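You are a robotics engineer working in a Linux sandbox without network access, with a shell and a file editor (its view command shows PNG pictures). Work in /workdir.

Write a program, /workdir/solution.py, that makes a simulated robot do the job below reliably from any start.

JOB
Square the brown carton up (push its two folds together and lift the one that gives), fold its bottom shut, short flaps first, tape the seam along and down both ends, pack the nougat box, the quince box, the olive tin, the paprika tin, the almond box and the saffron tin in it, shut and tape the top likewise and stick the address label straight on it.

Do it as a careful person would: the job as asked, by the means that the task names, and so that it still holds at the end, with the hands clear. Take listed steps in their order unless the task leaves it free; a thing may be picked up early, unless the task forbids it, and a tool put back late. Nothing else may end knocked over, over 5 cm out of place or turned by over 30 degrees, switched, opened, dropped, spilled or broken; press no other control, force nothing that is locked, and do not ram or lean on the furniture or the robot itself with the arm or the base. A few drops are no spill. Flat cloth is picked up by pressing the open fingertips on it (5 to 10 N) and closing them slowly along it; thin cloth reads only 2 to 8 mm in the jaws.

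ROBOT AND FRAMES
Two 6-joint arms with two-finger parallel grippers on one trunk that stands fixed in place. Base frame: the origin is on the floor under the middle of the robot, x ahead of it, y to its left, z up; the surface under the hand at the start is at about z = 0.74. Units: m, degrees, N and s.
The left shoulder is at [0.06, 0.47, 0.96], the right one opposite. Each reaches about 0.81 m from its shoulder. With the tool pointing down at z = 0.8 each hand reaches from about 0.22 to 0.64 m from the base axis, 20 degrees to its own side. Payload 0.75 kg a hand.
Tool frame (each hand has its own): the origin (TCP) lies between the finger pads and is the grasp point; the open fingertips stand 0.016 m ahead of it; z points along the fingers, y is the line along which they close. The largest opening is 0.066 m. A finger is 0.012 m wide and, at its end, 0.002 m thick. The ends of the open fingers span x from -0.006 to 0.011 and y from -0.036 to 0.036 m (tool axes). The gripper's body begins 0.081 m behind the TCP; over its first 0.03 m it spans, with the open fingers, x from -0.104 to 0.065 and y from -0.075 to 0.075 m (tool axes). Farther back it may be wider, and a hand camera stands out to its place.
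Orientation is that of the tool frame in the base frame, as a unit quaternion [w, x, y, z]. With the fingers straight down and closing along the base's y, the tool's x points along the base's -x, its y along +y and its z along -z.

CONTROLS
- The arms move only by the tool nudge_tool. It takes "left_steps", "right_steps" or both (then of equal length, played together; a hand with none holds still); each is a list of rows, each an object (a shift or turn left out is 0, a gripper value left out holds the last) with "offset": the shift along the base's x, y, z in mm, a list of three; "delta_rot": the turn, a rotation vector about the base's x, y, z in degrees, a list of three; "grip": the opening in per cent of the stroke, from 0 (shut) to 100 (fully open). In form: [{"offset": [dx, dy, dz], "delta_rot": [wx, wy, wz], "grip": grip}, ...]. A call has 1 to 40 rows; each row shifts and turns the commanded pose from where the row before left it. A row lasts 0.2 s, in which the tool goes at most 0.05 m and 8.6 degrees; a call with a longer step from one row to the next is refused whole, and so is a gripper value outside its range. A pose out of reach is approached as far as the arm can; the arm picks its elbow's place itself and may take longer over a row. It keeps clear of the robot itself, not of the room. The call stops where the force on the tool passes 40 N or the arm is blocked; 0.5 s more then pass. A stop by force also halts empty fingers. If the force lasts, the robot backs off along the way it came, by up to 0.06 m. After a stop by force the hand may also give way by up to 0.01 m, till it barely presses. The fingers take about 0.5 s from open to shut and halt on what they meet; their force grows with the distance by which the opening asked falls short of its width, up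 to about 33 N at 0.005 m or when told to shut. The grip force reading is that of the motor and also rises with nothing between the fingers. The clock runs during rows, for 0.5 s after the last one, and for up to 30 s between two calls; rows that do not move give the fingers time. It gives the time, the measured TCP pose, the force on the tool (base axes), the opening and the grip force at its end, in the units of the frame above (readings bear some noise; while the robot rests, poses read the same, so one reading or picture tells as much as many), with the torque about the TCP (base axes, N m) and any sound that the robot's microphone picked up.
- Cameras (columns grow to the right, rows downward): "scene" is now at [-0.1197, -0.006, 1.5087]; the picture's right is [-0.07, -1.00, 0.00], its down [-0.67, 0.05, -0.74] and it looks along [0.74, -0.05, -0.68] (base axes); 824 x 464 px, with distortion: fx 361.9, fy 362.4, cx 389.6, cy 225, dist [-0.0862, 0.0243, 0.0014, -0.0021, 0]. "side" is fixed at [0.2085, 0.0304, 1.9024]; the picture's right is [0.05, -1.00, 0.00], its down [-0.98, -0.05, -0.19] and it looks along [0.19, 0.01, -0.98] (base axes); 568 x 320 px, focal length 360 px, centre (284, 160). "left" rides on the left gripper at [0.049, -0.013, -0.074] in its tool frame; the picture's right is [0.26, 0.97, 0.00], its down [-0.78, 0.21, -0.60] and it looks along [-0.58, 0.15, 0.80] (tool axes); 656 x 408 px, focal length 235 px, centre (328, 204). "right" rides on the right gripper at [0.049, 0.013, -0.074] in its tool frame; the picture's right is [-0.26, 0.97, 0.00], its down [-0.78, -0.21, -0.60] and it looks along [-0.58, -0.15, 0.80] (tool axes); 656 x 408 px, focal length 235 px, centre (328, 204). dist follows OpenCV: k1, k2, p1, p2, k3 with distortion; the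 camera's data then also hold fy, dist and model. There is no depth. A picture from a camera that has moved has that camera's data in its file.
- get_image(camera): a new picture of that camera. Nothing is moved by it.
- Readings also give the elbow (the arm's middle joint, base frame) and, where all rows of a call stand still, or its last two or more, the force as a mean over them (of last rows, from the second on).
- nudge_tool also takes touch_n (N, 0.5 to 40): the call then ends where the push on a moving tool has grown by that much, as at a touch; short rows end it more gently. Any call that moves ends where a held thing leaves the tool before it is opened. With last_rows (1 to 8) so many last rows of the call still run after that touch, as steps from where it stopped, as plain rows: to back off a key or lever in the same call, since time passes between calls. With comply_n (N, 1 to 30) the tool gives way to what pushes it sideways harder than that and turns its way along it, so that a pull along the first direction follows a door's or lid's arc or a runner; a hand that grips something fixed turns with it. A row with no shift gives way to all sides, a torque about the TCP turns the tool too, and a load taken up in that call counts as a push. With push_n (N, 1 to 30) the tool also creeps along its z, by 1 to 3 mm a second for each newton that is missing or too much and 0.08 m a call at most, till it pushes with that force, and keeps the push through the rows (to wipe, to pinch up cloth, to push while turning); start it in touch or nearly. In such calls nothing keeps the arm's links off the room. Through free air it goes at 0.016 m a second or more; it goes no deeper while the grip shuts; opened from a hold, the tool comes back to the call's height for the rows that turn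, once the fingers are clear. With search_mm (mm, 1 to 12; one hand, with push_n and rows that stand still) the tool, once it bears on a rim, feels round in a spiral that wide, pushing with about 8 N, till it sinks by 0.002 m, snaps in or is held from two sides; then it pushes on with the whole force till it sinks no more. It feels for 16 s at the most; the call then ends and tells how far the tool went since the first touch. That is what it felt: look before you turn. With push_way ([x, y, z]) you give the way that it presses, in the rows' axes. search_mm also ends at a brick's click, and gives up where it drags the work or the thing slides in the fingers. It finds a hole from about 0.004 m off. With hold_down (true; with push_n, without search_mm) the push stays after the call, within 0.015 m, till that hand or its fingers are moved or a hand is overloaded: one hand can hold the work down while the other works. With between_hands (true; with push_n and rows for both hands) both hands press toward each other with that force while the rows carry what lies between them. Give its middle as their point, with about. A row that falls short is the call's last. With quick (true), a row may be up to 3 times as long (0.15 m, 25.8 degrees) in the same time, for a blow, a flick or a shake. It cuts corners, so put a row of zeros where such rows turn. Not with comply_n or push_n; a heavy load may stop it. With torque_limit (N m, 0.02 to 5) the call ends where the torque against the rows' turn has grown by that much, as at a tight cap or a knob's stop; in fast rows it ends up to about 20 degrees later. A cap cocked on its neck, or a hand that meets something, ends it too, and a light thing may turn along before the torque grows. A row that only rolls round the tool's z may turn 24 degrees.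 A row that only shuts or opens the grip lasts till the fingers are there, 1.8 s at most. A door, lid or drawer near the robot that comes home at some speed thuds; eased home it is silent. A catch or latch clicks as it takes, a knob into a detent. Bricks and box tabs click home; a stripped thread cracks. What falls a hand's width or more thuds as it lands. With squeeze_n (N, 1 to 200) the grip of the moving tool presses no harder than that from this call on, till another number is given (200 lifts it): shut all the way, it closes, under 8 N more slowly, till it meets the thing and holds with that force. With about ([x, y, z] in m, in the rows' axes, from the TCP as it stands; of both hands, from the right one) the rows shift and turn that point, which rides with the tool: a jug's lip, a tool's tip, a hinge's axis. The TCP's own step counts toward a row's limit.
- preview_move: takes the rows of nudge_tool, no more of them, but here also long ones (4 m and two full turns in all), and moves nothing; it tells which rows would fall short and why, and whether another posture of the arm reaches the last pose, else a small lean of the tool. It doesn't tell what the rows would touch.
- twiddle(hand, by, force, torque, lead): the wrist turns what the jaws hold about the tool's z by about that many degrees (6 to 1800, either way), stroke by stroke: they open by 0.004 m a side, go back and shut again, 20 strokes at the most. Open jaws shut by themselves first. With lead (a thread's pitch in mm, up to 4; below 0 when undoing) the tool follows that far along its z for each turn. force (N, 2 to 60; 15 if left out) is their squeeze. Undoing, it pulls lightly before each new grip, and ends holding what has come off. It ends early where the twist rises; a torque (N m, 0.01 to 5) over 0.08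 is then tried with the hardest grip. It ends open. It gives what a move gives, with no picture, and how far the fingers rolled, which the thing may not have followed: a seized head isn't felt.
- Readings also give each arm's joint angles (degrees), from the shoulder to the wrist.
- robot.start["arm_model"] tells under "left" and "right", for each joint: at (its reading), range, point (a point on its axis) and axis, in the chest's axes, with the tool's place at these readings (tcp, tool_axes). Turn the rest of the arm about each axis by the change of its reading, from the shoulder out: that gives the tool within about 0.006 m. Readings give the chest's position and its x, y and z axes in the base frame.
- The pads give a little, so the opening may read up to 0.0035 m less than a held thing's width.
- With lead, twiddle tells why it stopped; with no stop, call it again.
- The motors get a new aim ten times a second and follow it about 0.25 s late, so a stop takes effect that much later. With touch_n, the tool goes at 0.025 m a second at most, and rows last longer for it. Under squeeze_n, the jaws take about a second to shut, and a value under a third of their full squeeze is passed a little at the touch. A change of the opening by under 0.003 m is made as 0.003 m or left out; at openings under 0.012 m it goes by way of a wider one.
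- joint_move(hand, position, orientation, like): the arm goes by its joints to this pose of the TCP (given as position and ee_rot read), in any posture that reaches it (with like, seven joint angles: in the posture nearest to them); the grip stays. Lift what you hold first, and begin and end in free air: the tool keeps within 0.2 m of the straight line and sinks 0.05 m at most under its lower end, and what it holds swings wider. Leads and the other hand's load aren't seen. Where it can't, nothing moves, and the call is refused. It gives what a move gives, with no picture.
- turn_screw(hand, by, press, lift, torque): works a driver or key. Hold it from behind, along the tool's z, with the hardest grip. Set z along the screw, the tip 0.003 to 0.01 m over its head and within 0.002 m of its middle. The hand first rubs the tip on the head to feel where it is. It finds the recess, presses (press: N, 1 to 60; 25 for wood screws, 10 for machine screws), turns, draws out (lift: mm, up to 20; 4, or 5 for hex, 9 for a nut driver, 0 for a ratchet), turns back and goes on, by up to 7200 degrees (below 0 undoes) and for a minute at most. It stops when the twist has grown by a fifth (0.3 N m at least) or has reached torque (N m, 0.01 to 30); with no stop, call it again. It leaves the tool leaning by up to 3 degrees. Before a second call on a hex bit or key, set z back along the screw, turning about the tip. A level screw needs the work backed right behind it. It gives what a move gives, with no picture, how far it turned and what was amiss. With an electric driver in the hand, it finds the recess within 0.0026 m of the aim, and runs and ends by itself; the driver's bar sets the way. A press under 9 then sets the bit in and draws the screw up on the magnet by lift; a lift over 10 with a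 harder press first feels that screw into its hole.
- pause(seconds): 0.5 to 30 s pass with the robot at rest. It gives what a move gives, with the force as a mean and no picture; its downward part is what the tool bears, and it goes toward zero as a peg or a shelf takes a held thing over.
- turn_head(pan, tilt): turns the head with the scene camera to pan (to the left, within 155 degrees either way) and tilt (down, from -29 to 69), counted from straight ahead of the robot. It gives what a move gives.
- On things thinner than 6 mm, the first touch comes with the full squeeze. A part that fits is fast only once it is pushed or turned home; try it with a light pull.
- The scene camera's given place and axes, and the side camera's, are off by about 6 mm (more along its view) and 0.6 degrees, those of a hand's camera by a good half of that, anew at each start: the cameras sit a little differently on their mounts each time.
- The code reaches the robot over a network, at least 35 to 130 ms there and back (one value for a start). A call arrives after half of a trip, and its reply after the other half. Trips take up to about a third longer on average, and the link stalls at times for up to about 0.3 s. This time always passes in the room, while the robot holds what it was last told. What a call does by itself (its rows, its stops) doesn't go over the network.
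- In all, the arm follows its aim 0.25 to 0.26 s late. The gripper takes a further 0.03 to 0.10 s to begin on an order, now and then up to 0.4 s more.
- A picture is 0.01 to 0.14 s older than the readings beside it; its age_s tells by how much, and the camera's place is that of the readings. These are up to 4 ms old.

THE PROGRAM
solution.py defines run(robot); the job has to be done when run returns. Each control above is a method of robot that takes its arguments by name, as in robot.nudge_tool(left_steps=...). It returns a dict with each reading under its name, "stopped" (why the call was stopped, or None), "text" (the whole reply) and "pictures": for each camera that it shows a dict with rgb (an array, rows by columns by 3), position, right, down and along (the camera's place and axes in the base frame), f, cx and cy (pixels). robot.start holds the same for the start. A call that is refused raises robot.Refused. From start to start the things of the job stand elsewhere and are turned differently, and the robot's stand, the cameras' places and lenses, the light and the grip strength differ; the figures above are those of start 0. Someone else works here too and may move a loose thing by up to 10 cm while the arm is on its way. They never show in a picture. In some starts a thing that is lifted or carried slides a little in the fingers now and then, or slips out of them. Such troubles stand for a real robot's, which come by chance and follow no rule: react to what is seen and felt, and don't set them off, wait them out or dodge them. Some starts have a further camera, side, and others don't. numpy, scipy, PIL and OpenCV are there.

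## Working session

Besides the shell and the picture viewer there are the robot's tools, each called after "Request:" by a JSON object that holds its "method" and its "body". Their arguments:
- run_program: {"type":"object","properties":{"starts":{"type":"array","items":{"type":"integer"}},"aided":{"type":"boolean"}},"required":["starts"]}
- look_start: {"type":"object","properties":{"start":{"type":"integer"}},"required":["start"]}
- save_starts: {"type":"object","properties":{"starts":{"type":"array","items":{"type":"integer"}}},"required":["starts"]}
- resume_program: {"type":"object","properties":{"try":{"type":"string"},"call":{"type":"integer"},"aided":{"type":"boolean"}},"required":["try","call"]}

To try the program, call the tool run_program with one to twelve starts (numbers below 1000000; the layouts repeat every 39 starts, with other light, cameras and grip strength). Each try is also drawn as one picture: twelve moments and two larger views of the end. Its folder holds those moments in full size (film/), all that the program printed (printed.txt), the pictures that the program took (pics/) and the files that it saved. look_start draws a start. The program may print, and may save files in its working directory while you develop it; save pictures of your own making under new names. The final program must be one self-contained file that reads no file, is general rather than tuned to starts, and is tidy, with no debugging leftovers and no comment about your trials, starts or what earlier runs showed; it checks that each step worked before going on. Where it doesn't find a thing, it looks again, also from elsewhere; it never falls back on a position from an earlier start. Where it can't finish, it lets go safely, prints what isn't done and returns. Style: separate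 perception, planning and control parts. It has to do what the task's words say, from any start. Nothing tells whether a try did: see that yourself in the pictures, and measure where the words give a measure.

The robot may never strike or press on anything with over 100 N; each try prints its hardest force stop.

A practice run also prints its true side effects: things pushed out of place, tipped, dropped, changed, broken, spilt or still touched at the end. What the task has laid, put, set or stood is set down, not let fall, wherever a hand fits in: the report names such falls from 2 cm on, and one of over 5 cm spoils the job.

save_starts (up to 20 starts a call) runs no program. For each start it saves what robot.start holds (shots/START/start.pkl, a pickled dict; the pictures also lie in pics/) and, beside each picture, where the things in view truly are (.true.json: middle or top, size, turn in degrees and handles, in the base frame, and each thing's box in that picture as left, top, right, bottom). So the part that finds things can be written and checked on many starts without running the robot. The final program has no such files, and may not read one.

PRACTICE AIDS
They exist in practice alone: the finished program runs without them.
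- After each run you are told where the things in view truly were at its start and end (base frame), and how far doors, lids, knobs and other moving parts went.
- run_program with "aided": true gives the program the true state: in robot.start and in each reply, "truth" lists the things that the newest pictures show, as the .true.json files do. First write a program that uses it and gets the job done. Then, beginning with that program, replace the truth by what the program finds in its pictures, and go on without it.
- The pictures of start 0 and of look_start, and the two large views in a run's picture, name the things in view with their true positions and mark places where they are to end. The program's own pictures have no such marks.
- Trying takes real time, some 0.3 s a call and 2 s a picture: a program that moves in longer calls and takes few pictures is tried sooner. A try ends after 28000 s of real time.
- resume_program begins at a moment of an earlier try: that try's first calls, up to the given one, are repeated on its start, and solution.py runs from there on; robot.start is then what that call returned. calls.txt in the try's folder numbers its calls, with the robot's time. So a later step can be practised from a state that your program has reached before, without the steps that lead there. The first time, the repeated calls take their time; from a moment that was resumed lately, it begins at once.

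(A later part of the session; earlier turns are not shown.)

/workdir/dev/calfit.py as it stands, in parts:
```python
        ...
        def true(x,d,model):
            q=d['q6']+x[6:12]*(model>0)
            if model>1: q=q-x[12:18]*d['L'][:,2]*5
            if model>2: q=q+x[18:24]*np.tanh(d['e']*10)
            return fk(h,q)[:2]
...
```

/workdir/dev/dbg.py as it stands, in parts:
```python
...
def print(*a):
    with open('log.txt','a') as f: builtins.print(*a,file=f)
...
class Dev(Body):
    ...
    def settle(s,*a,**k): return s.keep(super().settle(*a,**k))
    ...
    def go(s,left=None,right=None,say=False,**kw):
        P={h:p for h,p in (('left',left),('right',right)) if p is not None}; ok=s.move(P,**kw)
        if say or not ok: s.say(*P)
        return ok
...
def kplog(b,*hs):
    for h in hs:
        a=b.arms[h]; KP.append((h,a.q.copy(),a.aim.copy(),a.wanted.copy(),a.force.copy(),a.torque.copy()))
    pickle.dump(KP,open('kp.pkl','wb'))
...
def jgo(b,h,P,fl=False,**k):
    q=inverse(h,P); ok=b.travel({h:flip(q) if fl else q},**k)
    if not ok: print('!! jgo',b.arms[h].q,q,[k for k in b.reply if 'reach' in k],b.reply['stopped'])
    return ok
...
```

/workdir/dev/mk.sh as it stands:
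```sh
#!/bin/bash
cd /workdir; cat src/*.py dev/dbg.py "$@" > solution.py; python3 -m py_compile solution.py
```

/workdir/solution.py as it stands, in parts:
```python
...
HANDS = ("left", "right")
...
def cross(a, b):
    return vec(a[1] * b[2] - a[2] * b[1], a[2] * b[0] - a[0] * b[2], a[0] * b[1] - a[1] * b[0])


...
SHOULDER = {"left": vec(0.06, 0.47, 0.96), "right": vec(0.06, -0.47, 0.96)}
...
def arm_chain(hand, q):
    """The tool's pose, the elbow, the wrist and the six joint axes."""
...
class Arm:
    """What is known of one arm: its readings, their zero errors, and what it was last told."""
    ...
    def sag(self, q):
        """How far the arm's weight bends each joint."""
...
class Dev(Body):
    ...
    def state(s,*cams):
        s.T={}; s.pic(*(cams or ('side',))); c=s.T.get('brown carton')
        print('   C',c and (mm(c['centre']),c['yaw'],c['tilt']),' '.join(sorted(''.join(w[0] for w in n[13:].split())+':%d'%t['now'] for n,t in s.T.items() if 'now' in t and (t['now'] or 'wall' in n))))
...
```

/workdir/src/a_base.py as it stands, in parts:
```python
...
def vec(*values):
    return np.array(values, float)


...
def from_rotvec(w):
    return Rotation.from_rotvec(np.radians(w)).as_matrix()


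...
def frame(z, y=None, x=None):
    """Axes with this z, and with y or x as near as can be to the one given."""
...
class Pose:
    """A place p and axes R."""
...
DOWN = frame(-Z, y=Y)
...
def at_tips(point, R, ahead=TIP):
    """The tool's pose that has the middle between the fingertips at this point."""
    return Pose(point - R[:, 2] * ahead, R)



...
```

View /workdir/start0/pics/000_scene.png

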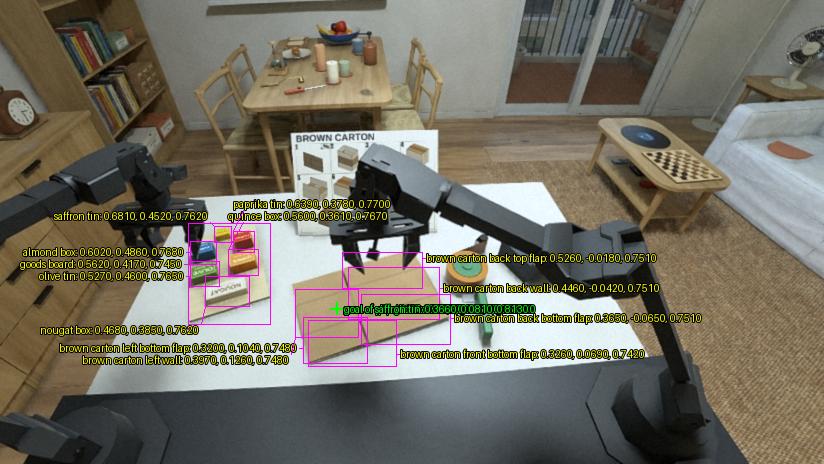

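```bash
cd /workdir && ls runs/040_start17 runs/040_start17/* && cat runs/040_start17/log.txt; cat dev/mock.py; cat dev/p.sh; ls dev tmp pics; python3 -c "
import json
for t in json.load(open('shots/17/pics/000_scene.true.json')): print(t)
"
```

```text
runs/040_start17/calls.txt
runs/040_start17/film.png
runs/040_start17/log.txt
runs/040_start17/printed.txt
runs/040_start17/solution.py
runs/040_start17/state.pkl

runs/040_start17:
calls.txt
film
film.png
log.txt
pics
printed.txt
solution.py
state.pkl

runs/040_start17/film:
00_80s.png
01_81s.png
02_87s.png
03_101s.png
04_105s.png
05_112s.png
06_117s.png
07_119s.png
08_120s.png
09_123s.png
10_125s.png
11_125s.png

runs/040_start17/pics:
064_side.json
064_side.png
065_scene.json
065_scene.png
078_side.json
078_side.png
079_scene.json
079_scene.png
087_side.json
087_side.png
088_scene.json
088_scene.png
090_side.json
090_side.png
091_scene.json
091_scene.png
093_side.json
093_side.png
094_scene.json
094_scene.png
096_side.json
096_side.png
097_scene.json
097_scene.png
099_side.json
099_side.png
100_scene.json
100_scene.png
102_side.json
102_side.png
103_scene.json
103_scene.png
   K mid [390, -3, 814] u -94 v [1.0, -0.06, -0.0] th 90.8  err 1 9
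t101 r:[465, -21, 961] sh[-3, 0, -1] F[-5, -4, 0] w2.3  
   K mid [393, 2, 859] u -90 v [0.0, -0.0, -1.0] th 88.2 fb:1 err 1 7
[[33, 12, 102, 44, 51, 98], [33, 12, 102, -136, -51, -82]] [[33, 12, 102, 44, 51, 99], [33, 12, 102, -136, -51, -81]]
t116 l:[400, 109, 960] sh[-7, -8, -1] F[-2, 6, 1] w40.0 r:[400, -105, 960] sh[-7, 7, -1] F[-2, -8, 1] w40.3  
   K mid [392, 2, 859] u -88 v [0.0, 0.0, -1.0] th 88.1 fb:1 lb:20 rb:21 err 1 8
t118 l:[397, 76, 932] sh[-4, 2, -10] F[-2, 3, 4] w39.8 r:[397, -73, 931] sh[-4, -2, -9] F[0, -2, 5] w40.0  
   K mid [388, 2, 859] u -88 v [-0.0, 0.0, -1.0] th 88.1 fb:1 lb:72 rb:75 err 1 8
t119 l:[394, 74, 923] sh[-1, 7, -10] F[-2, -1, 5] w39.8 r:[394, -71, 923] sh[-1, -7, -10] F[0, 1, 4] w40.0  
   K mid [385, 1, 859] u -89 v [0.0, 0.0, -1.0] th 88.1 fb:1 lb:87 rb:88 err 1 8
t120 l:[393, 76, 920] sh[0, 8, -10] F[-2, 0, 4] w39.8 r:[393, -72, 918] sh[0, -8, -9] F[-1, 0, 4] w40.3  
   K mid [385, 2, 859] u -88 v [0.0, 0.0, -1.0] th 88.1 fb:1 lb:93 rb:96 err 1 8
t123 l:[394, 100, 962] sh[-1, 0, -2] F[3, -4, 1] w40.0 r:[394, -98, 958] sh[-2, 0, 1] F[4, 3, 0] w40.3  
   K mid [387, 1, 859] u -88 v [-0.0, 0.0, -1.0] th 87.8 fb:1 lb:46 rb:48 err 1 8
   K mid [387, 1, 859] u -88 v [-0.0, 0.0, -1.0] th 87.8 fb:1 lb:46 rb:48 err 1 8
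"""kinematic dry run of solution.py: mock.py START"""
import sys,os,json,pickle,glob,runpy,numpy as np
from scipy.spatial.transform import Rotation as Rot
S=runpy.run_path('/workdir/solution.py'); s=sys.argv[1] if len(sys.argv)>1 else '17'
st=pickle.load(open(f'/workdir/shots/{s}/start.pkl','rb')); T={}
for f in glob.glob(f'/workdir/shots/{s}/pics/*.true.json'):
    for t in json.load(open(f))['things']: T[t['name']]=t
if s=='17' and len(sys.argv)>2: T['brown carton'].update(eval(sys.argv[2]))
T.setdefault('green tape gun',{'name':'green tape gun','centre':[0.424,-0.265,0.769],'yaw':0.0,'tilt':0,'foot_top_z':[0,0]})
st['truth']=list(T.values())
class Refused(Exception): pass
class R:
    Refused=Refused
    def __init__(s):
        s.start=st; s.t=0; s.w={h:.066 for h in S['HANDS']}; s.n=0; s.warn={}
        s.q={h:np.delete(st[h+'_joint angles'],2) for h in S['HANDS']}; s.P={h:S['forward'](h,s.q[h]) for h in S['HANDS']}
    def reply(s):
        r={'stopped':None,'text':'','time_s':s.t,'truth':st['truth'],'head pan, tilt':st['head pan, tilt']}; s.n+=1
        for h,q in s.q.items():
            P=S['forward'](h,q); r|={h+'_position':P.p,h+'_ee_rot':np.roll(Rot.from_matrix(P.R).as_quat(),1),h+'_joint angles':np.insert(q,2,0),h+'_ft_force':[0,0,0],h+'_ft_torque':[0,0,0],h+'_gripper_width':s.w[h],h+'_grip_force':0,h+'_mean force':[0,0,0]}
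        return r
    def nudge_tool(s,left_steps=None,right_steps=None,**k):
        if left_steps and right_steps: assert len(left_steps)==len(right_steps)
        for h,rows in (('left',left_steps),('right',right_steps)):
            for r in rows or []:
                d=np.array(r.get('offset',[0,0,0]))/1000; w=np.array(r.get('delta_rot',[0,0,0.])); assert np.linalg.norm(d)<=.05 and np.linalg.norm(w)<=8.6 and len(rows)<=40
                s.P[h]=S['Pose'](s.P[h].p+d,S['from_rotvec'](w)@s.P[h].R); q=S['inverse'](h,s.P[h],s.q[h])
                if q is not None: s.q[h]=q
                if S['platform_clearance'](s.P[h])<-.003 or (s.P[h]@S['HAND_HULL'][:-2])[:,2].min()<.745: s.warn.setdefault((s.n,h),s.P[h].p.round(2).tolist())
                if 'grip' in r: s.w[h]=r['grip']*.00066
        s.t+=.5+.2*len(left_steps or right_steps); return s.reply()
    def joint_move(s,hand,position,orientation,like):
        s.q[hand]=np.delete(like,2); s.P[hand]=S['forward'](hand,s.q[hand]); s.t+=3; return s.reply()
    def pause(s,seconds): s.t+=seconds; return s.reply()
    def turn_head(s,pan,tilt): return s.reply()
    def get_image(s,camera): return {'pictures':{camera:st['pictures'][camera]},'truth':st['truth'],'stopped':None}
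os.makedirs('/tmp/mock',exist_ok=True); os.chdir('/tmp/mock'); open('log.txt','w').close(); r=R(); S['run'](r); print('mock ok',r.n,'calls',round(r.t),'s','hull',r.warn, [l.strip()[:150] for l in open('log.txt') if l.startswith(('none','!!'))])
#!/bin/bash
cd /workdir; d=$(ls -d runs/* | tail -1); echo $d; cut -c1-${1:-190} $d/log.txt | head -${2:-80}; ls $d/pics | grep png | tr '\n' ' '
dev:
ana.py
calfit.py
camfit.py
dbg.py
kin.py
lib0.py
lib1.py
mk.sh
mock.py
mont.py
p.sh
top.py
vis0.py

pics:

tmp:
a.png
b.png
c.png
cal_017_start17_left.pkl
cal_017_start17_right.pkl
cal_017_start3_left.pkl
cal_017_start3_right.pkl
e.py
f.py
f2.py
k.py
m0.png
m1.png
ov_left.png
ov_right.png
steps.py
sum.py
time_s
things
```

```bash
cd /workdir && python3 -c "
import json,glob
for s in range(39):
    for f in glob.glob(f'shots/{s}/pics/*scene.true.json'):
        for t in json.load(open(f))['things']:
            if 'sheet' in t['name'] or 'leaf' in t['name']: print(s,t)
" | head -5; python3 -c "
import json
for t in json.load(open('shots/17/pics/000_scene.true.json'))['things']: print(t)
"; ls runs/0{06,07,08,09,10}*/pics | head -60; cat dev/mont.py
```

```text
{'name': 'brown carton', 'centre': [0.406, 0.068, 0.742], 'size': [0.21, 0.096, 0.004], 'yaw': -90.0, 'tilt': 0, 'foot_top_z': [0.74, 0.743]}
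{'name': 'nougat box', 'centre': [0.415, 0.449, 0.762], 'size': [0.1, 0.042, 0.024], 'yaw': 79.0, 'tilt': 0, 'foot_top_z': [0.75, 0.774], 'box': [156, 175, 201, 195]}
{'name': 'brown carton inside', 'top': [0.363, 0.068, 0.813], 'size': [0.198, 0.128], 'yaw': -90.0}
{'name': 'quince box', 'centre': [0.484, 0.383, 0.767], 'size': [0.066, 0.046, 0.034], 'yaw': 79.0, 'tilt': 0, 'foot_top_z': [0.75, 0.784], 'box': [188, 148, 222, 170]}
{'name': 'olive tin', 'centre': [0.503, 0.485, 0.765], 'size': [0.066, 0.044, 0.03], 'yaw': 79.0, 'tilt': 0, 'foot_top_z': [0.75, 0.78], 'box': [153, 150, 185, 170]}
{'name': 'paprika tin', 'centre': [0.56, 0.358, 0.77], 'size': [0.05, 0.036, 0.04], 'yaw': 79.0, 'tilt': 0, 'foot_top_z': [0.75, 0.79], 'box': [203, 126, 228, 146]}
{'name': 'almond box', 'centre': [0.582, 0.469, 0.768], 'size': [0.06, 0.04, 0.036], 'yaw': 79.0, 'tilt': 0, 'foot_top_z': [0.75, 0.786], 'box': [162, 126, 193, 147]}
{'name': 'saffron tin', 'centre': [0.634, 0.401, 0.762], 'size': [0.042, 0.034, 0.024], 'yaw': 79.0, 'tilt': 0, 'foot_top_z': [0.75, 0.774], 'box': [194, 114, 214, 128]}
{'name': 'address label', 'centre': [0.437, -0.415, 0.815], 'size': [0.06, 0.09, 0.0], 'yaw': -90.0, 'tilt': 0, 'foot_top_z': [0.814, 0.816], 'box': [482, 110, 513, 138]}
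{'name': 'brown carton back bottom flap', 'centre': [0.322, -0.072, 0.751], 'handles': [[0.294, -0.106, 0.751]], 'moves': 'turns', 'axis': [0.0, -1.0, 0.0], 'pivot': [0.357, -0.072, 0.751], 'now': 0.0, 'shut_open': [90.0, 0.0], 'box': [339, 172, 421, 206]}
{'name': 'brown carton front bottom flap', 'centre': [0.322, 0.068, 0.742], 'handles': [[0.294, 0.102, 0.742]], 'moves': 'turns', 'axis': [0.0, 1.0, 0.0], 'pivot': [0.357, 0.068, 0.742], 'now': 0.0, 'shut_open': [90.0, 0.0], 'box': [287, 184, 367, 216]}
{'name': 'brown carton left bottom flap', 'centre': [0.326, 0.103, 0.748], 'handles': [[0.298, 0.081, 0.749]], 'moves': 'turns', 'axis': [0.0, -1.0, 0.03], 'pivot': [0.361, 0.103, 0.748], 'now': 0.0, 'shut_open': [90.0, 0.0], 'box': [286, 181, 340, 214]}
{'name': 'brown carton back wall', 'centre': [0.405, -0.072, 0.751], 'moves': 'turns', 'axis': [-1.0, 0.0, 0.0], 'pivot': [0.405, -0.177, 0.749], 'now': 178.0, 'shut_open': [90.0, 0.0], 'box': [334, 144, 416, 183]}
{'name': 'brown carton left wall', 'centre': [0.406, 0.103, 0.748], 'moves': 'turns', 'axis': [-1.0, 0.0, 0.0], 'pivot': [0.406, 0.033, 0.749], 'now': 2.0, 'shut_open': [90.0, 0.0], 'box': [284, 155, 338, 191]}
{'name': 'goods board', 'centre': [0.513, 0.43, 0.745], 'size': [0.2, 0.3, 0.01], 'yaw': 79.0, 'tilt': 0, 'foot_top_z': [0.74, 0.75], 'box': [141, 116, 240, 207]}
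{'name': 'brown carton back top flap', 'centre': [0.489, -0.072, 0.751], 'handles': [[0.517, -0.072, 0.751]], 'moves': 'turns', 'axis': [0.0, 1.0, 0.0], 'pivot': [0.454, -0.072, 0.751], 'now': 0.0, 'shut_open': [90.0, 0.0], 'box': [333, 126, 408, 153]}
runs/006_start17/pics:
000_left.json
000_left.png
000_right.json
000_right.png
000_scene.json
000_scene.png
000_side.json
000_side.png
006_side.json
006_side.png
008_side.json
008_side.png
009_right.json
009_right.png
010_left.json
010_left.png
016_side.json
016_side.png
017_scene.json
017_scene.png
018_left.json
018_left.png
019_right.json
019_right.png
022_side.json
022_side.png
024_side.json
024_side.png
026_side.json
026_side.png
027_left.json
027_left.png
028_right.json
028_right.png
031_side.json
031_side.png
032_scene.json
032_scene.png
034_side.json
034_side.png
035_scene.json
035_scene.png
037_side.json
037_side.png
038_scene.json
038_scene.png
040_side.json
040_side.png
041_scene.json
041_scene.png
043_side.json
043_side.png
044_scene.json
044_scene.png
046_side.json
046_side.png
047_scene.json
047_scene.png
049_side.json
import sys,glob
from PIL import Image, ImageDraw
def mont(files,out,cols=2,w=800):
    ims=[Image.open(f).convert('RGB') for f in files]
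    h=max(int(im.height*w/im.width) for im in ims)
    W=Image.new('RGB',(w*cols,h*((len(ims)+cols-1)//cols)))
    for i,(f,im) in enumerate(zip(files,ims)):
        im=im.resize((w,int(im.height*w/im.width)),Image.LANCZOS)
        d=ImageDraw.Draw(im); d.rectangle((0,0,150,14),fill=(0,0,0)); d.text((2,2),f.split('/')[-1],fill=(255,255,0))
        W.paste(im,(w*(i%cols),h*(i//cols)))
    W.save(out)
if __name__=='__main__':
    mont(sys.argv[4:],sys.argv[1],int(sys.argv[2]),int(sys.argv[3]))
```

View /workdir/runs/040_start17/pics/103_scene.png

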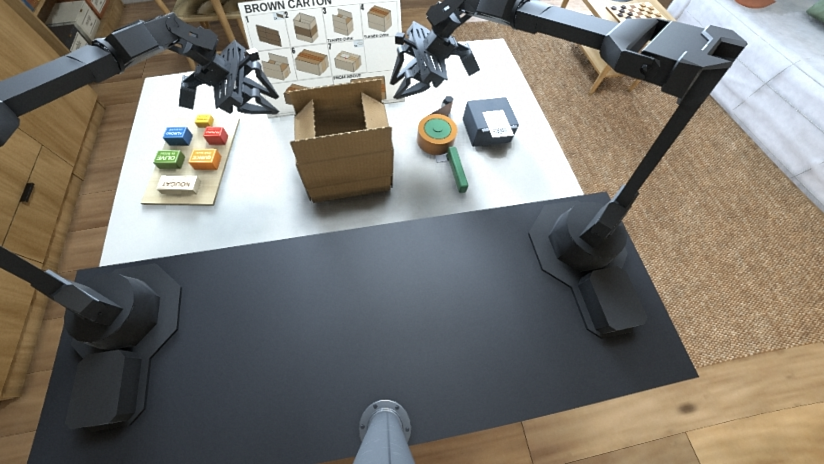

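```bash
cd /workdir && for r in 019 020 021 022 023 024 025 026 027 028 029 030 031 032; do echo -n "$r: "; ls runs/${r}_start17/pics | grep png | tr '\n' ' ' | cut -c1-260; echo; done; sed -n '/^def run/,$p' runs/031_start17/solution.py; sed -n '/^def run/,$p' runs/030_start17/solution.py
```

```text
019: 000_left.png 000_right.png 000_scene.png 000_side.png 010_side.png 011_left.png 015_side.png 022_left.png 023_right.png 

020: 016_side.png 017_side.png 022_side.png 025_side.png 026_right.png 028_side.png 030_side.png 032_side.png 034_side.png 037_side.png 039_side.png 041_side.png 043_side.png 045_side.png 048_side.png 049_scene.png 050_left.png 051_right.png 

021: 017_side.png 018_side.png 028_side.png 029_right.png 034_side.png 035_right.png 037_side.png 039_side.png 042_side.png 044_side.png 046_side.png 048_side.png 050_side.png 053_side.png 054_scene.png 055_left.png 056_right.png 

022: 040_side.png 044_side.png 046_side.png 048_side.png 051_side.png 053_side.png 056_side.png 059_side.png 060_scene.png 

023: 017_side.png 018_side.png 

024: 021_right.png 025_right.png 030_right.png 035_right.png 040_right.png 045_right.png 

025: 027_scene.png 028_right.png 030_scene.png 037_scene.png 038_right.png 039_side.png 

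026: 029_scene.png 038_scene.png 047_scene.png 051_scene.png 062_scene.png 066_scene.png 077_scene.png 081_scene.png 092_scene.png 096_scene.png 107_scene.png 111_scene.png 

027: 015_scene.png 029_scene.png 

028: 015_scene.png 029_scene.png 033_scene.png 034_right.png 040_scene.png 041_right.png 048_scene.png 049_right.png 050_left.png 

029: 
030: 029_scene.png 033_scene.png 034_right.png 039_scene.png 040_right.png 047_scene.png 048_right.png 049_left.png 

031: 027_scene.png 031_scene.png 032_left.png 037_scene.png 038_left.png 045_scene.png 046_left.png 048_scene.png 049_left.png 

032: 036_scene.png 038_scene.png 040_scene.png 042_scene.png 043_left.png 045_left.png 049_scene.png 050_left.png 052_scene.png 053_left.png 

def run(robot):
    b=Dev(robot); g={'centre':[0.424,-0.265,0.769],'yaw':0.}
    C=vec(.392,.134,.74); u=heading(-94); v=cross(Z,u)
    x,z,beta=-.038,-.004,42
    G=Pose(vec(*g['centre'][:2],0.769),rot_z(g['yaw']))@Pose(vec(.14,-.052,0),np.eye(3)); GR=Pose(vec(x-.14,.0355,z),rot_y(-beta)@DOWN); P=G@GR; back=-P.R[:,2]
    RL=frame(vec(0,-.5,-.87),y=X)
    if RL[1,0]<0: RL=RL@rot_z(180)
    L=at_tips(C+0.03*u+0.03*v+Z*0.012,RL)
    print(both('right',P))
    b.go(L+Z*0.06); jgo(b,'right',P+back*0.06+Z*.1,True); b.go(right=P+back*0.06,grip={'right':0.036},say=True); b.go(L+Z*.01,P+back*0.03); b.go(right=P); b.settle('right'); print(b.grip('right',0))
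    b.go(left=L-Z*0.003,free=False,say=True)
    b.go(right=P+Z*0.14,step=0.02,free=False); gsay(b,GR)
    p=vec(.49,-.02,.7645); t=heading(195)
    jgo(b,'right',gunpose(p+Z*.1,45,t)@GR,free=False); b.go(right=gunpose(p+Z*.03,45,t)@GR,free=False,say=True); gsay(b,GR,'scene','left'); print(b.right.q)
    for dz in (.01,0,-.005,-.01):
        b.go(right=gunpose(p+Z*dz,45,t)@GR,free=False,say=True); print((b.right.torque*100).round())
    gsay(b,GR,'scene','left')
    for i in range(1,6):
        b.go(right=gunpose(p-Z*.01+t*.03*i,45,t)@GR,free=False,step=.008,say=True); print((b.right.torque*100).round())
    gsay(b,GR,'scene','left')
    print([t for k,t in b.T.items() if 'tape' in k])
    b.go(right=b.right.goal+Z*.05,free=False,step=.008,say=True); gsay(b,GR,'scene','left')
def run(robot):
    b=Dev(robot); g={'centre':[0.424,-0.265,0.769],'yaw':0.}
    C=vec(.392,.134,.74); u=heading(-94); v=cross(Z,u)
    x,z,beta=-.036,-.003,25
    G=Pose(vec(*g['centre'][:2],0.769),rot_z(g['yaw']))@Pose(vec(.14,-.052,0),np.eye(3)); GR=Pose(vec(x-.14,.0355,z),rot_y(-beta)@DOWN); P=G@GR; back=-P.R[:,2]
    RL=frame(vec(0,-.5,-.87),y=X)
    if RL[1,0]<0: RL=RL@rot_z(180)
    L=at_tips(C+0.05*u-0.08*v+Z*0.012,RL)
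    print(both('right',P))
    b.go(L+Z*0.06); jgo(b,'right',P+back*0.06+Z*.1,True); b.go(right=P+back*0.06,grip={'right':0.036},say=True); b.go(L+Z*.01,P+back*0.03); b.go(right=P); b.settle('right'); print(b.grip('right',0))
    b.go(left=L-Z*0.003,free=False,say=True)
    b.go(right=P+Z*0.14,step=0.02,free=False); gsay(b,GR)
    p=vec(.49,-.02,.7645); t=heading(197)
    jgo(b,'right',gunpose(p+Z*.1,45,t)@GR,free=False); b.go(right=gunpose(p+Z*.03,45,t)@GR,free=False,say=True); gsay(b,GR,'scene','right'); print(b.right.q)
    for dz in (.01,0,-.005,-.01):
        b.go(right=gunpose(p+Z*dz,45,t)@GR,free=False,say=True); print((b.right.torque*100).round())
    gsay(b,GR,'scene','right')
    for i in range(1,6):
        b.go(right=gunpose(p-Z*.01+t*.03*i,45,t)@GR,free=False,step=.008,say=True); print((b.right.torque*100).round())
    gsay(b,GR,'scene','right','left')
    print([t for k,t in b.T.items() if 'tape' in k])ls: cannot access 'runs/029_start17/pics': No such file or directory
```

```bash
cd /workdir && python3 dev/mont.py tmp/a.png 2 700 runs/019_start17/pics/023_right.png runs/031_start17/pics/032_left.png runs/032_start17/pics/045_left.png runs/032_start17/pics/053_left.png && echo ok
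```

```text
ok
```

View /workdir/tmp/a.png

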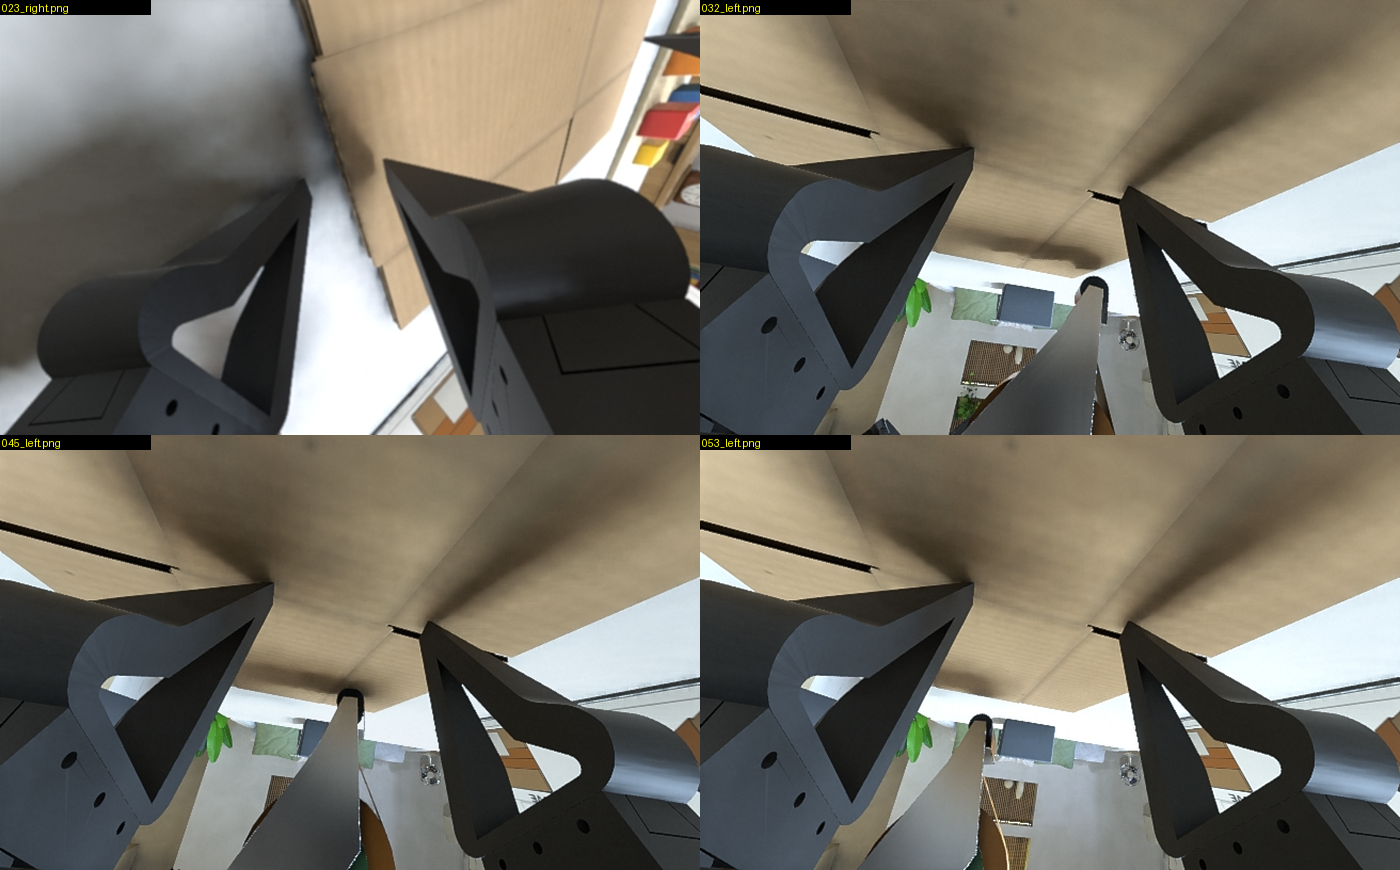

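```bash
cd /workdir && cat > tmp/k2.py <<'E'
import pickle,glob,runpy,numpy as np
S=runpy.run_path('solution.py'); globals().update({k:v for k,v in S.items() if k!='print'})
D={h:[] for h in HANDS}
for f in glob.glob('runs/*/state.pkl'):
    for t,(A,m) in sorted(pickle.load(open(f,'rb')).items()):
        for h,a in A.items(): D[h].append((a['q'],a['aim'],a['force'],a['torque']))
for f in glob.glob('runs/*/kp.pkl'):
    for h,q,aim,w,F,M in pickle.load(open(f,'rb')): D[h].append((q,aim,F,M))
for h in HANDS:
    arm=Arm.__new__(Arm); arm.hand=h; E=[];T=[]
    for q,aim,F,M in D[h]:
        tool,el,wr,ax=arm_chain(h,q); org=[SHOULDER[h],SHOULDER[h],el,wr,wr,wr]
        T.append([ax[j]@(cross(tool.p-org[j],F)+M) for j in range(6)]); E.append(q-aim-arm.sag(q))
    E=np.array(E);T=np.array(T); print(h,len(E))
    for j in range(6):
        k=np.polyfit(T[:,j],E[:,j],1); r=E[:,j]-np.polyval(k,T[:,j]); print('  j',j,'deg/Nm %.3f off %.2f  res %.2f  spread E %.2f  T %.2f'%(k[0],k[1],r.std(),E[:,j].std(),T[:,j].std()))
E
python3 tmp/k2.py; cat runs/040_start17/calls.txt | sed -n '70,86p' | cut -c1-120
```

```text
left 59
  j 0 deg/Nm 0.714 off -0.13  res 0.39  spread E 1.40  T 1.88
  j 1 deg/Nm 0.394 off -0.08  res 0.49  spread E 0.71  T 1.31
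  j 2 deg/Nm 0.277 off 0.02  res 0.25  spread E 0.58  T 1.89
  j 3 deg/Nm 0.820 off 0.18  res 0.30  spread E 0.68  T 0.75
  j 4 deg/Nm 0.260 off -0.08  res 0.34  spread E 0.44  T 1.08
  j 5 deg/Nm 2.515 off -0.17  res 0.26  spread E 0.43  T 0.14
right 59
  j 0 deg/Nm 0.781 off -0.04  res 0.37  spread E 1.24  T 1.51
  j 1 deg/Nm 0.399 off -0.03  res 0.58  spread E 0.96  T 1.92
  j 2 deg/Nm 0.270 off 0.05  res 0.44  spread E 0.64  T 1.74
  j 3 deg/Nm 0.585 off 0.08  res 0.45  spread E 0.57  T 0.60
  j 4 deg/Nm 0.326 off -0.04  res 0.34  spread E 0.42  T 0.74
  j 5 deg/Nm 3.616 off -0.20  res 0.54  spread E 0.73  T 0.14
70 116.5 s nudge_tool
71 116.5 s get_image
72 116.6 s get_image
73 118.7 s nudge_tool
74 118.7 s get_image
75 118.8 s get_image
76 119.8 s nudge_tool
77 119.9 s get_image
78 120.0 s get_image
79 120.8 s nudge_tool
80 120.9 s get_image
81 121.0 s get_image
82 123.2 s nudge_tool
83 123.3 s get_image
84 123.4 s get_image
85 124.4 s nudge_tool
86 124.5 s get_image
```

```bash
cd /workdir && cat > tmp/k2.py <<'E'
import pickle,glob,runpy,numpy as np
S=runpy.run_path('solution.py'); globals().update({k:v for k,v in S.items() if k!='print'})
E=[];T=[]
def one(h,a):
    arm=Arm.__new__(Arm); arm.hand=h; q=a['q']
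    tool,el,wr,ax=arm_chain(h,q); org=[SHOULDER[h],SHOULDER[h],el,wr,wr,wr]
    return q-a['aim']-arm.sag(q),np.array([ax[j]@(cross(tool.p-org[j],a['force'])+a['torque']) for j in range(6)])
for f in glob.glob('runs/*/state.pkl'):
    L=[v[0] for t,v in sorted(pickle.load(open(f,'rb')).items())]
    for A,B in zip(L,L[1:]):
        for h in HANDS:
            if A[h]['doubt']==B[h]['doubt'] and np.abs(A[h]['aim']-B[h]['aim']).max()>.01:
                e0,t0=one(h,A[h]); e1,t1=one(h,B[h]); E.append(e1-e0); T.append(t1-t0)
E=np.array(E);T=np.array(T); print(len(E))
for j in range(6):
    k=E[:,j]@T[:,j]/(T[:,j]@T[:,j]); k2=E[:,j]@E[:,j]/(T[:,j]@E[:,j]); print('  j',j,'deg/Nm %.3f %.3f res %.2f  spread E %.2f  T %.2f'%(k,k2,(E[:,j]-k*T[:,j]).std(),E[:,j].std(),T[:,j].std()))
E
python3 tmp/k2.py; cat runs/040_start17/calls.txt | sed -n '56,70p' | cut -c1-120
```

```text
42
  j 0 deg/Nm 0.577 0.751 res 0.50  spread E 1.02  T 1.56
  j 1 deg/Nm 0.414 0.892 res 0.73  spread E 1.01  T 1.65
  j 2 deg/Nm 0.358 0.558 res 0.41  spread E 0.69  T 1.55
  j 3 deg/Nm 0.833 1.866 res 0.50  spread E 0.66  T 0.53
  j 4 deg/Nm 0.140 2.006 res 0.46  spread E 0.48  T 0.91
  j 5 deg/Nm 1.697 17.664 res 0.57  spread E 0.60  T 0.11
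56 92.0 s nudge_tool
57 95.0 s nudge_tool
58 96.4 s nudge_tool
59 101.4 s nudge_tool
60 102.4 s nudge_tool
61 103.3 s nudge_tool
62 104.9 s nudge_tool
63 105.0 s get_image
64 105.1 s get_image
65 111.5 s nudge_tool
66 112.5 s nudge_tool
67 113.3 s nudge_tool
68 114.1 s nudge_tool
69 114.9 s nudge_tool
70 116.5 s nudge_tool
```

```bash
cd /workdir && cat > tmp/e.py <<'E'
def run(robot):
    b=Dev(robot); out=[]
    for R,p in ((DOWN,vec(.30,.2,.74)),(frame(vec(0,-.6,-.8),x=-Y),vec(.33,.16,.74)),(frame(vec(.6,0,-.8),x=Z),vec(.45,.2,.74))):
        P=at_tips(p,R); jgo(b,'left',P+Z*.1,grip={'left':.03}); b.go(left=P+Z*.005); b.go(left=P-Z*.012,step=.006,free=False,say=True)
        for d,w in ((X*.012,0*X),(-X*.012,0*X),(Y*.015,0*X),(-Y*.015,0*X),(-Z*.01,0*X),(Z*.005,0*X),(0*X,Z*6),(0*X,-Z*6),(0*X,X*3),(0*X,-X*3),(0*X,Y*3),(0*X,-Y*3)):
            ok=b.go(left=Pose(P.p-Z*.012+d,from_rotvec(w)@P.R),step=.01,free=False,rest=1)
            if not ok: break
            kplog(b,'left')
        b.go(left=P+Z*.1)
E
dev/mk.sh tmp/steps.py tmp/e.py && python3 dev/mock.py 17
```

```text
mock ok 49 calls 64 s hull {(18, 'left'): [0.34, 0.17, 0.74], (19, 'left'): [0.34, 0.17, 0.74], (21, 'left'): [0.34, 0.18, 0.75], (22, 'left'): [0.33, 0.17, 0.74], (23, 'left'): [0.33, 0.16, 0.74], (24, 'left'): [0.33, 0.17, 0.75], (25, 'left'): [0.33, 0.17, 0.74], (26, 'left'): [0.33, 0.17, 0.74], (28, 'left'): [0.33, 0.17, 0.74], (30, 'left'): [0.33, 0.17, 0.75], (35, 'left'): [0.44, 0.2, 0.74], (36, 'left'): [0.45, 0.21, 0.74], (39, 'left'): [0.44, 0.21, 0.74], (40, 'left'): [0.44, 0.2, 0.73], (42, 'left'): [0.44, 0.21, 0.74], (44, 'left'): [0.44, 0.2, 0.74], (45, 'left'): [0.45, 0.21, 0.75], (47, 'left'): [0.44, 0.21, 0.74]} []
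```

Request:
{"method": "resume_program", "body": {"try": "040_start17", "call": 64, "aided": true}}

```text
start 17: the program ran to its end; ended at 137 s after 16 calls; force stops 5, the hardest at 51 N; side effects: none; picture: runs/041_start17/film.png
truly, at the start (base frame, m): brown carton middle [0.406, 0.068, 0.742], turned -90.0 degrees; nougat box middle [0.415, 0.449, 0.762], turned 79.0 degrees; brown carton inside top [0.363, 0.068, 0.813], turned -90.0 degrees; quince box middle [0.484, 0.383, 0.767], turned 79.0 degrees; olive tin middle [0.503, 0.485, 0.765], turned 79.0 degrees; paprika tin middle [0.56, 0.358, 0.77], turned 79.0 degrees; almond box middle [0.582, 0.469, 0.768], turned 79.0 degrees; saffron tin middle [0.634, 0.401, 0.762], turned 79.0 degrees; address label middle [0.437, -0.415, 0.815], turned -90.0 degrees; brown carton back bottom flap middle [0.322, -0.072, 0.751], turned to 0.0 degrees (shut 90.0, open 0.0); brown carton front bottom flap middle [0.322, 0.068, 0.742], turned to 0.0 degrees (shut 90.0, open 0.0); brown carton left bottom flap middle [0.326, 0.103, 0.748], turned to 0.0 degrees (shut 90.0, open 0.0); brown carton back wall middle [0.405, -0.072, 0.751], turned to 178.0 degrees (shut 90.0, open 0.0); brown carton left wall middle [0.406, 0.103, 0.748], turned to 2.0 degrees (shut 90.0, open 0.0); goods board middle [0.513, 0.43, 0.745], turned 79.0 degrees; brown carton back top flap middle [0.489, -0.072, 0.751], turned to 0.0 degrees (shut 90.0, open 0.0)
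truly, at the end (base frame, m): brown carton middle [0.32, 0.003, 0.859], turned -90.0 degrees; nougat box middle [0.415, 0.449, 0.762], turned 79.0 degrees; brown carton inside top [0.392, 0.003, 0.901], turned -90.0 degrees; quince box middle [0.484, 0.383, 0.767], turned 79.0 degrees; olive tin middle [0.503, 0.485, 0.765], turned 79.0 degrees; paprika tin middle [0.56, 0.358, 0.77], turned 79.0 degrees; almond box middle [0.582, 0.469, 0.768], turned 79.0 degrees; saffron tin middle [0.634, 0.401, 0.762], turned 79.0 degrees; address label middle [0.437, -0.415, 0.815], turned -90.0 degrees; brown carton left wall middle [0.392, 0.108, 0.859], turned to 88.2 degrees (shut 90.0, open 0.0); brown carton left top flap middle [0.392, 0.108, 0.779], turned to -0.0 degrees (shut 90.0, open 0.0); brown carton right bottom flap middle [0.392, -0.106, 0.939], turned to -0.0 degrees (shut 90.0, open 0.0); brown carton left bottom flap middle [0.392, 0.108, 0.939], turned to 0.0 degrees (shut 90.0, open 0.0); brown carton right wall middle [0.393, -0.106, 0.859], turned to 88.2 degrees (shut 90.0, open 0.0); brown carton back wall middle [0.464, -0.001, 0.859], turned to 91.8 degrees (shut 90.0, open 0.0); brown carton back bottom flap middle [0.464, -0.001, 0.943], turned to 0.3 degrees (shut 90.0, open 0.0)
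truly, parts that move: brown carton back bottom flap turns from 90 (shut) to 0 (open) degrees: 0 at the start, -8.1 to 0.3 on the way, 0.3 at the end; brown carton front bottom flap turns from 90 (shut) to 0 (open) degrees: 0 at the start, 0 to 1.2 on the way, 1.2 at the end; brown carton left bottom flap turns from 90 (shut) to 0 (open) degrees: 0 at the start, 0 to 0 on the way, 0 at the end; brown carton back wall turns from 90 (shut) to 0 (open) degrees: 178 at the start, 89.1 to 178 on the way, 91.8 at the end; brown carton left wall turns from 90 (shut) to 0 (open) degrees: 2 at the start, 2 to 90.9 on the way, 88.2 at the end; brown carton back top flap turns from 90 (shut) to 0 (open) degrees: 0 at the start, 0 to 0 on the way, 0 at the end; brown carton right wall turns from 90 (shut) to 0 (open) degrees: 90.9 at the start, 88.2 to 90.9 on the way, 88.2 at the end; brown carton right bottom flap turns from 90 (shut) to 0 (open) degrees: -0 at the start, -0 to -0 on the way, -0 at the end
```

```bash
cd /workdir && dev/p.sh; cat > tmp/k3.py <<'E'
import pickle,glob,runpy,sys,numpy as np
S=runpy.run_path('solution.py'); globals().update({k:v for k,v in S.items() if k!='print'})
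np.set_printoptions(precision=2)
for h,q,aim,w,F,M in pickle.load(open(sys.argv[1]+'/kp.pkl','rb')):
    arm=Arm.__new__(Arm); arm.hand=h
    tool,el,wr,ax=arm_chain(h,q); org=[SHOULDER[h],SHOULDER[h],el,wr,wr,wr]
    print(q-aim-arm.sag(q),np.array([ax[j]@(cross(tool.p-org[j],F)+M) for j in range(6)]),F)
E
python3 tmp/k3.py runs/041_start17
```

```text
runs/041_start17
t109 l:[297, 198, 757] sh[3, 2, -13] F[-11, 10, 35] w31.2  
t110 l:[297, 197, 756] sh[0, 0, 0] F[0, -1, 6] w29.9 stopped in row 2 (left hand): the force on the tool passed its limit at 44 N (the readings 
t118 l:[332, 171, 755] sh[0, 0, 0] F[-2, 3, 5] w30.4 stopped in row 3 (left hand): the force on the tool passed its limit at 51 N (the readings 
t119 l:[337, 170, 755] sh[0, 0, 0] F[0, 0, 0] w31.7 stopped in row 3 (left hand): the force on the tool passed its limit at 48 N (the readings 
t134 l:[440, 199, 755] sh[0, 0, 0] F[-4, 2, 4] w30.4 stopped in row 3 (left hand): the force on the tool passed its limit at 44 N (the readings 
t135 l:[441, 193, 755] sh[0, 0, 0] F[-1, -2, 2] w31.2 stopped in row 3 (left hand): the force on the tool passed its limit at 50 N (the readings 
080_scene.png Traceback (most recent call last):
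  File "/workdir/tmp/k3.py", line 4, in <module>
    for h,q,aim,w,F,M in pickle.load(open(sys.argv[1]+'/kp.pkl','rb')):
                                     ~~~~^^^^^^^^^^^^^^^^^^^^^^^^^^^^
FileNotFoundError: [Errno 2] No such file or directory: 'runs/041_start17/kp.pkl'
```

```bash
cd /workdir && cat > tmp/e.py <<'E'
def run(robot):
    b=Dev(robot); out=[]
    for R,p in ((DOWN,vec(.30,.2,.74)),(frame(vec(0,-.6,-.8),x=-Y),vec(.33,.16,.744))):
        P=at_tips(p,R); jgo(b,'left',P+Z*.1,grip={'left':.03}); b.go(left=P+Z*.008); b.settle('left'); kplog(b,'left'); b.go(left=P-Z*.005,step=.003,free=False,say=True); kplog(b,'left')
        for d,w in ((X*.008,0*X),(-X*.008,0*X),(Y*.008,0*X),(-Y*.008,0*X),(-Z*.002,0*X),(Z*.002,0*X),(0*X,Z*5),(0*X,-Z*5),(0*X,X*2),(0*X,-X*2),(0*X,Y*2),(0*X,-Y*2)):
            ok=b.go(left=Pose(P.p-Z*.005+d,from_rotvec(w)@P.R),step=.005,turn=2,free=False,rest=1)
            if not ok: break
            kplog(b,'left')
        b.go(left=P+Z*.1)
E
dev/mk.sh tmp/steps.py tmp/e.py && python3 dev/mock.py 17 | cut -c1-50
```

```text
mock ok 35 calls 46 s hull {(26, 'left'): [0.33, 0
```

Request:
{"method": "resume_program", "body": {"try": "040_start17", "call": 64}}

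```text
start 17: the program ran to its end; ended at 143 s after 27 calls; force stops 1, the hardest at 46 N; side effects: none; picture: runs/042_start17/film.png
truly, at the start (base frame, m): brown carton middle [0.406, 0.068, 0.742], turned -90.0 degrees; nougat box middle [0.415, 0.449, 0.762], turned 79.0 degrees; brown carton inside top [0.363, 0.068, 0.813], turned -90.0 degrees; quince box middle [0.484, 0.383, 0.767], turned 79.0 degrees; olive tin middle [0.503, 0.485, 0.765], turned 79.0 degrees; paprika tin middle [0.56, 0.358, 0.77], turned 79.0 degrees; almond box middle [0.582, 0.469, 0.768], turned 79.0 degrees; saffron tin middle [0.634, 0.401, 0.762], turned 79.0 degrees; address label middle [0.437, -0.415, 0.815], turned -90.0 degrees; brown carton back bottom flap middle [0.322, -0.072, 0.751], turned to 0.0 degrees (shut 90.0, open 0.0); brown carton front bottom flap middle [0.322, 0.068, 0.742], turned to 0.0 degrees (shut 90.0, open 0.0); brown carton left bottom flap middle [0.326, 0.103, 0.748], turned to 0.0 degrees (shut 90.0, open 0.0); brown carton back wall middle [0.405, -0.072, 0.751], turned to 178.0 degrees (shut 90.0, open 0.0); brown carton left wall middle [0.406, 0.103, 0.748], turned to 2.0 degrees (shut 90.0, open 0.0); goods board middle [0.513, 0.43, 0.745], turned 79.0 degrees; brown carton back top flap middle [0.489, -0.072, 0.751], turned to 0.0 degrees (shut 90.0, open 0.0)
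truly, at the end (base frame, m): brown carton middle [0.321, 0.004, 0.859], turned -90.0 degrees; nougat box middle [0.415, 0.449, 0.762], turned 79.0 degrees; brown carton inside top [0.393, 0.004, 0.901], turned -90.0 degrees; quince box middle [0.484, 0.383, 0.767], turned 79.0 degrees; olive tin middle [0.503, 0.485, 0.765], turned 79.0 degrees; paprika tin middle [0.56, 0.358, 0.77], turned 79.0 degrees; almond box middle [0.582, 0.469, 0.768], turned 79.0 degrees; saffron tin middle [0.634, 0.401, 0.762], turned 79.0 degrees; address label middle [0.437, -0.415, 0.815], turned -90.0 degrees; brown carton left wall middle [0.393, 0.109, 0.859], turned to 88.2 degrees (shut 90.0, open 0.0); brown carton left top flap middle [0.393, 0.109, 0.779], turned to -0.0 degrees (shut 90.0, open 0.0); brown carton left bottom flap middle [0.393, 0.109, 0.939], turned to 0.0 degrees (shut 90.0, open 0.0); brown carton right bottom flap middle [0.392, -0.105, 0.939], turned to -0.0 degrees (shut 90.0, open 0.0); brown carton front top flap middle [0.322, 0.004, 0.775], turned to 1.3 degrees (shut 90.0, open 0.0); brown carton front bottom flap middle [0.322, 0.004, 0.943], turned to 1.2 degrees (shut 90.0, open 0.0); brown carton right wall middle [0.393, -0.105, 0.859], turned to 88.2 degrees (shut 90.0, open 0.0)
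truly, parts that move: brown carton back bottom flap turns from 90 (shut) to 0 (open) degrees: 0 at the start, 0 to 0.3 on the way, 0.3 at the end; brown carton front bottom flap turns from 90 (shut) to 0 (open) degrees: 0 at the start, 0 to 1.2 on the way, 1.2 at the end; brown carton left bottom flap turns from 90 (shut) to 0 (open) degrees: 0 at the start, 0 to 0 on the way, 0 at the end; brown carton back wall turns from 90 (shut) to 0 (open) degrees: 178 at the start, 91.8 to 178 on the way, 91.8 at the end; brown carton left wall turns from 90 (shut) to 0 (open) degrees: 2 at the start, 2 to 88.2 on the way, 88.2 at the end; brown carton back top flap turns from 90 (shut) to 0 (open) degrees: 0 at the start, 0 to 0 on the way, 0 at the end; brown carton right bottom flap turns from 90 (shut) to 0 (open) degrees: -0 at the start, -0 to -0 on the way, -0 at the end; brown carton right wall turns from 90 (shut) to 0 (open) degrees: 88.2 at the start, 88.2 to 88.2 on the way, 88.2 at the end
```

```bash
cd /workdir && dev/p.sh; echo; python3 tmp/k3.py runs/042_start17
```

```text
runs/042_start17
t111 l:[299, 203, 756] sh[1, -3, -5] F[-7, 4, 22] w29.4  
t136 l:[329, 169, 755] sh[1, 1, -3] F[-6, 9, 14] w29.1  
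t141 l:[330, 172, 755] sh[0, 0, 0] F[0, -1, 0] w29.9 stopped in row 5 (left hand): the force on the tool passed its limit at 46 N (the readings 
081_scene.png 
[ 0.21  0.66 -0.44  0.02  0.09  0.11] [ 0.17  0.23 -0.9   0.13 -0.57  0.08] [ 1.5 -2.7 -2.2]
[ 0.1  -1.58 -0.17  0.01  1.51 -0.02] [ 0.98 -6.1  -0.07  0.34  1.68 -0.13] [-7.2  4.4 21.6]
[ 1.07 -1.75  0.9   0.    1.95  0.25] [ 1.14 -5.76  3.47  0.45  3.65 -0.1 ] [-14.2  11.4  25.9]
[-1.14 -0.07 -0.72 -0.61  0.73 -0.22] [-1.41 -1.94 -1.05 -0.57  0.07 -0.07] [3.5 2.3 5.6]
[ 1.03 -0.15 -0.55 -0.07  0.31  0.84] [ 1.11 -2.22 -1.58  0.5  -0.17  0.12] [-1.4 -3.6  5.7]
[-0.86 -1.91  1.12 -0.35  1.65 -0.6 ] [-0.79 -5.6   3.61 -0.38  3.62 -0.22] [-10.1  15.5  25.4]
[ 0.38 -0.55 -0.24 -0.3   1.4   0.6 ] [ 0.18 -3.39  0.28  0.11  1.22 -0.08] [-3.7  3.7 12.8]
[ 0.26  0.05 -0.17 -0.03  0.38 -0.08] [ 0.17 -0.57 -0.25  0.1   0.01  0.01] [-0.4 -0.3  1.6]
[ 0.3  -1.68 -0.15 -0.19  1.11 -0.4 ] [ 1.09 -6.69 -0.01  0.23  1.77 -0.31] [-7.9  5.5 23.5]
[ 0.28 -1.75 -0.06  0.05  0.96  1.32] [ 1.07 -5.97 -0.11  0.79  1.84  0.37] [-7.9  2.8 21.7]
[ 0.08 -1.69  0.55  0.07  1.1  -0.56] [ 0.93 -4.67  1.87  0.13  2.4  -0.31] [-9.2  7.7 19.4]
[ 0.38 -0.34 -0.27 -0.04  1.36  0.53] [ 0.44 -2.69 -0.39  0.15  0.73  0.04] [-2.4  0.7  9.6]
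[ 0.42 -1.52  0.46  0.08  0.92  0.13] [ 0.23 -5.34  1.2   0.2   2.23  0.06] [-7.8  7.5 20.7]
[ 0.03 -0.26 -0.38  0.67  1.07 -0.59] [ 0.53 -2.09 -0.15  0.24  0.68  0.06] [-2.6  0.4  7.8]
[-0.21 -0.73  0.48 -0.04  0.15  0.28] [-0.04 -0.31  0.47 -0.09  0.19  0.02] [-1.2  1.5  1.8]
[-0.42 -1.17  0.43 -1.44  0.93  1.31] [-0.72 -3.54  1.62 -0.3   0.95  0.04] [-6.1  9.  14.1]
[ 0.31 -1.29  1.26 -0.58  1.28 -0.47] [ 0.86 -4.05  4.24 -0.92  2.22  0.  ] [-14.3  12.2  19.8]
[-0.95  0.37 -0.44  0.29  0.67 -0.09] [-1.32 -0.52 -1.42  0.38 -0.53  0.07] [ 4.3  0.  -0.4]
[ 0.68 -0.82  0.39  0.1   0.53 -0.29] [ 0.92 -1.65  0.49 -0.14  0.94 -0.06] [-4.   1.   6.1]
```

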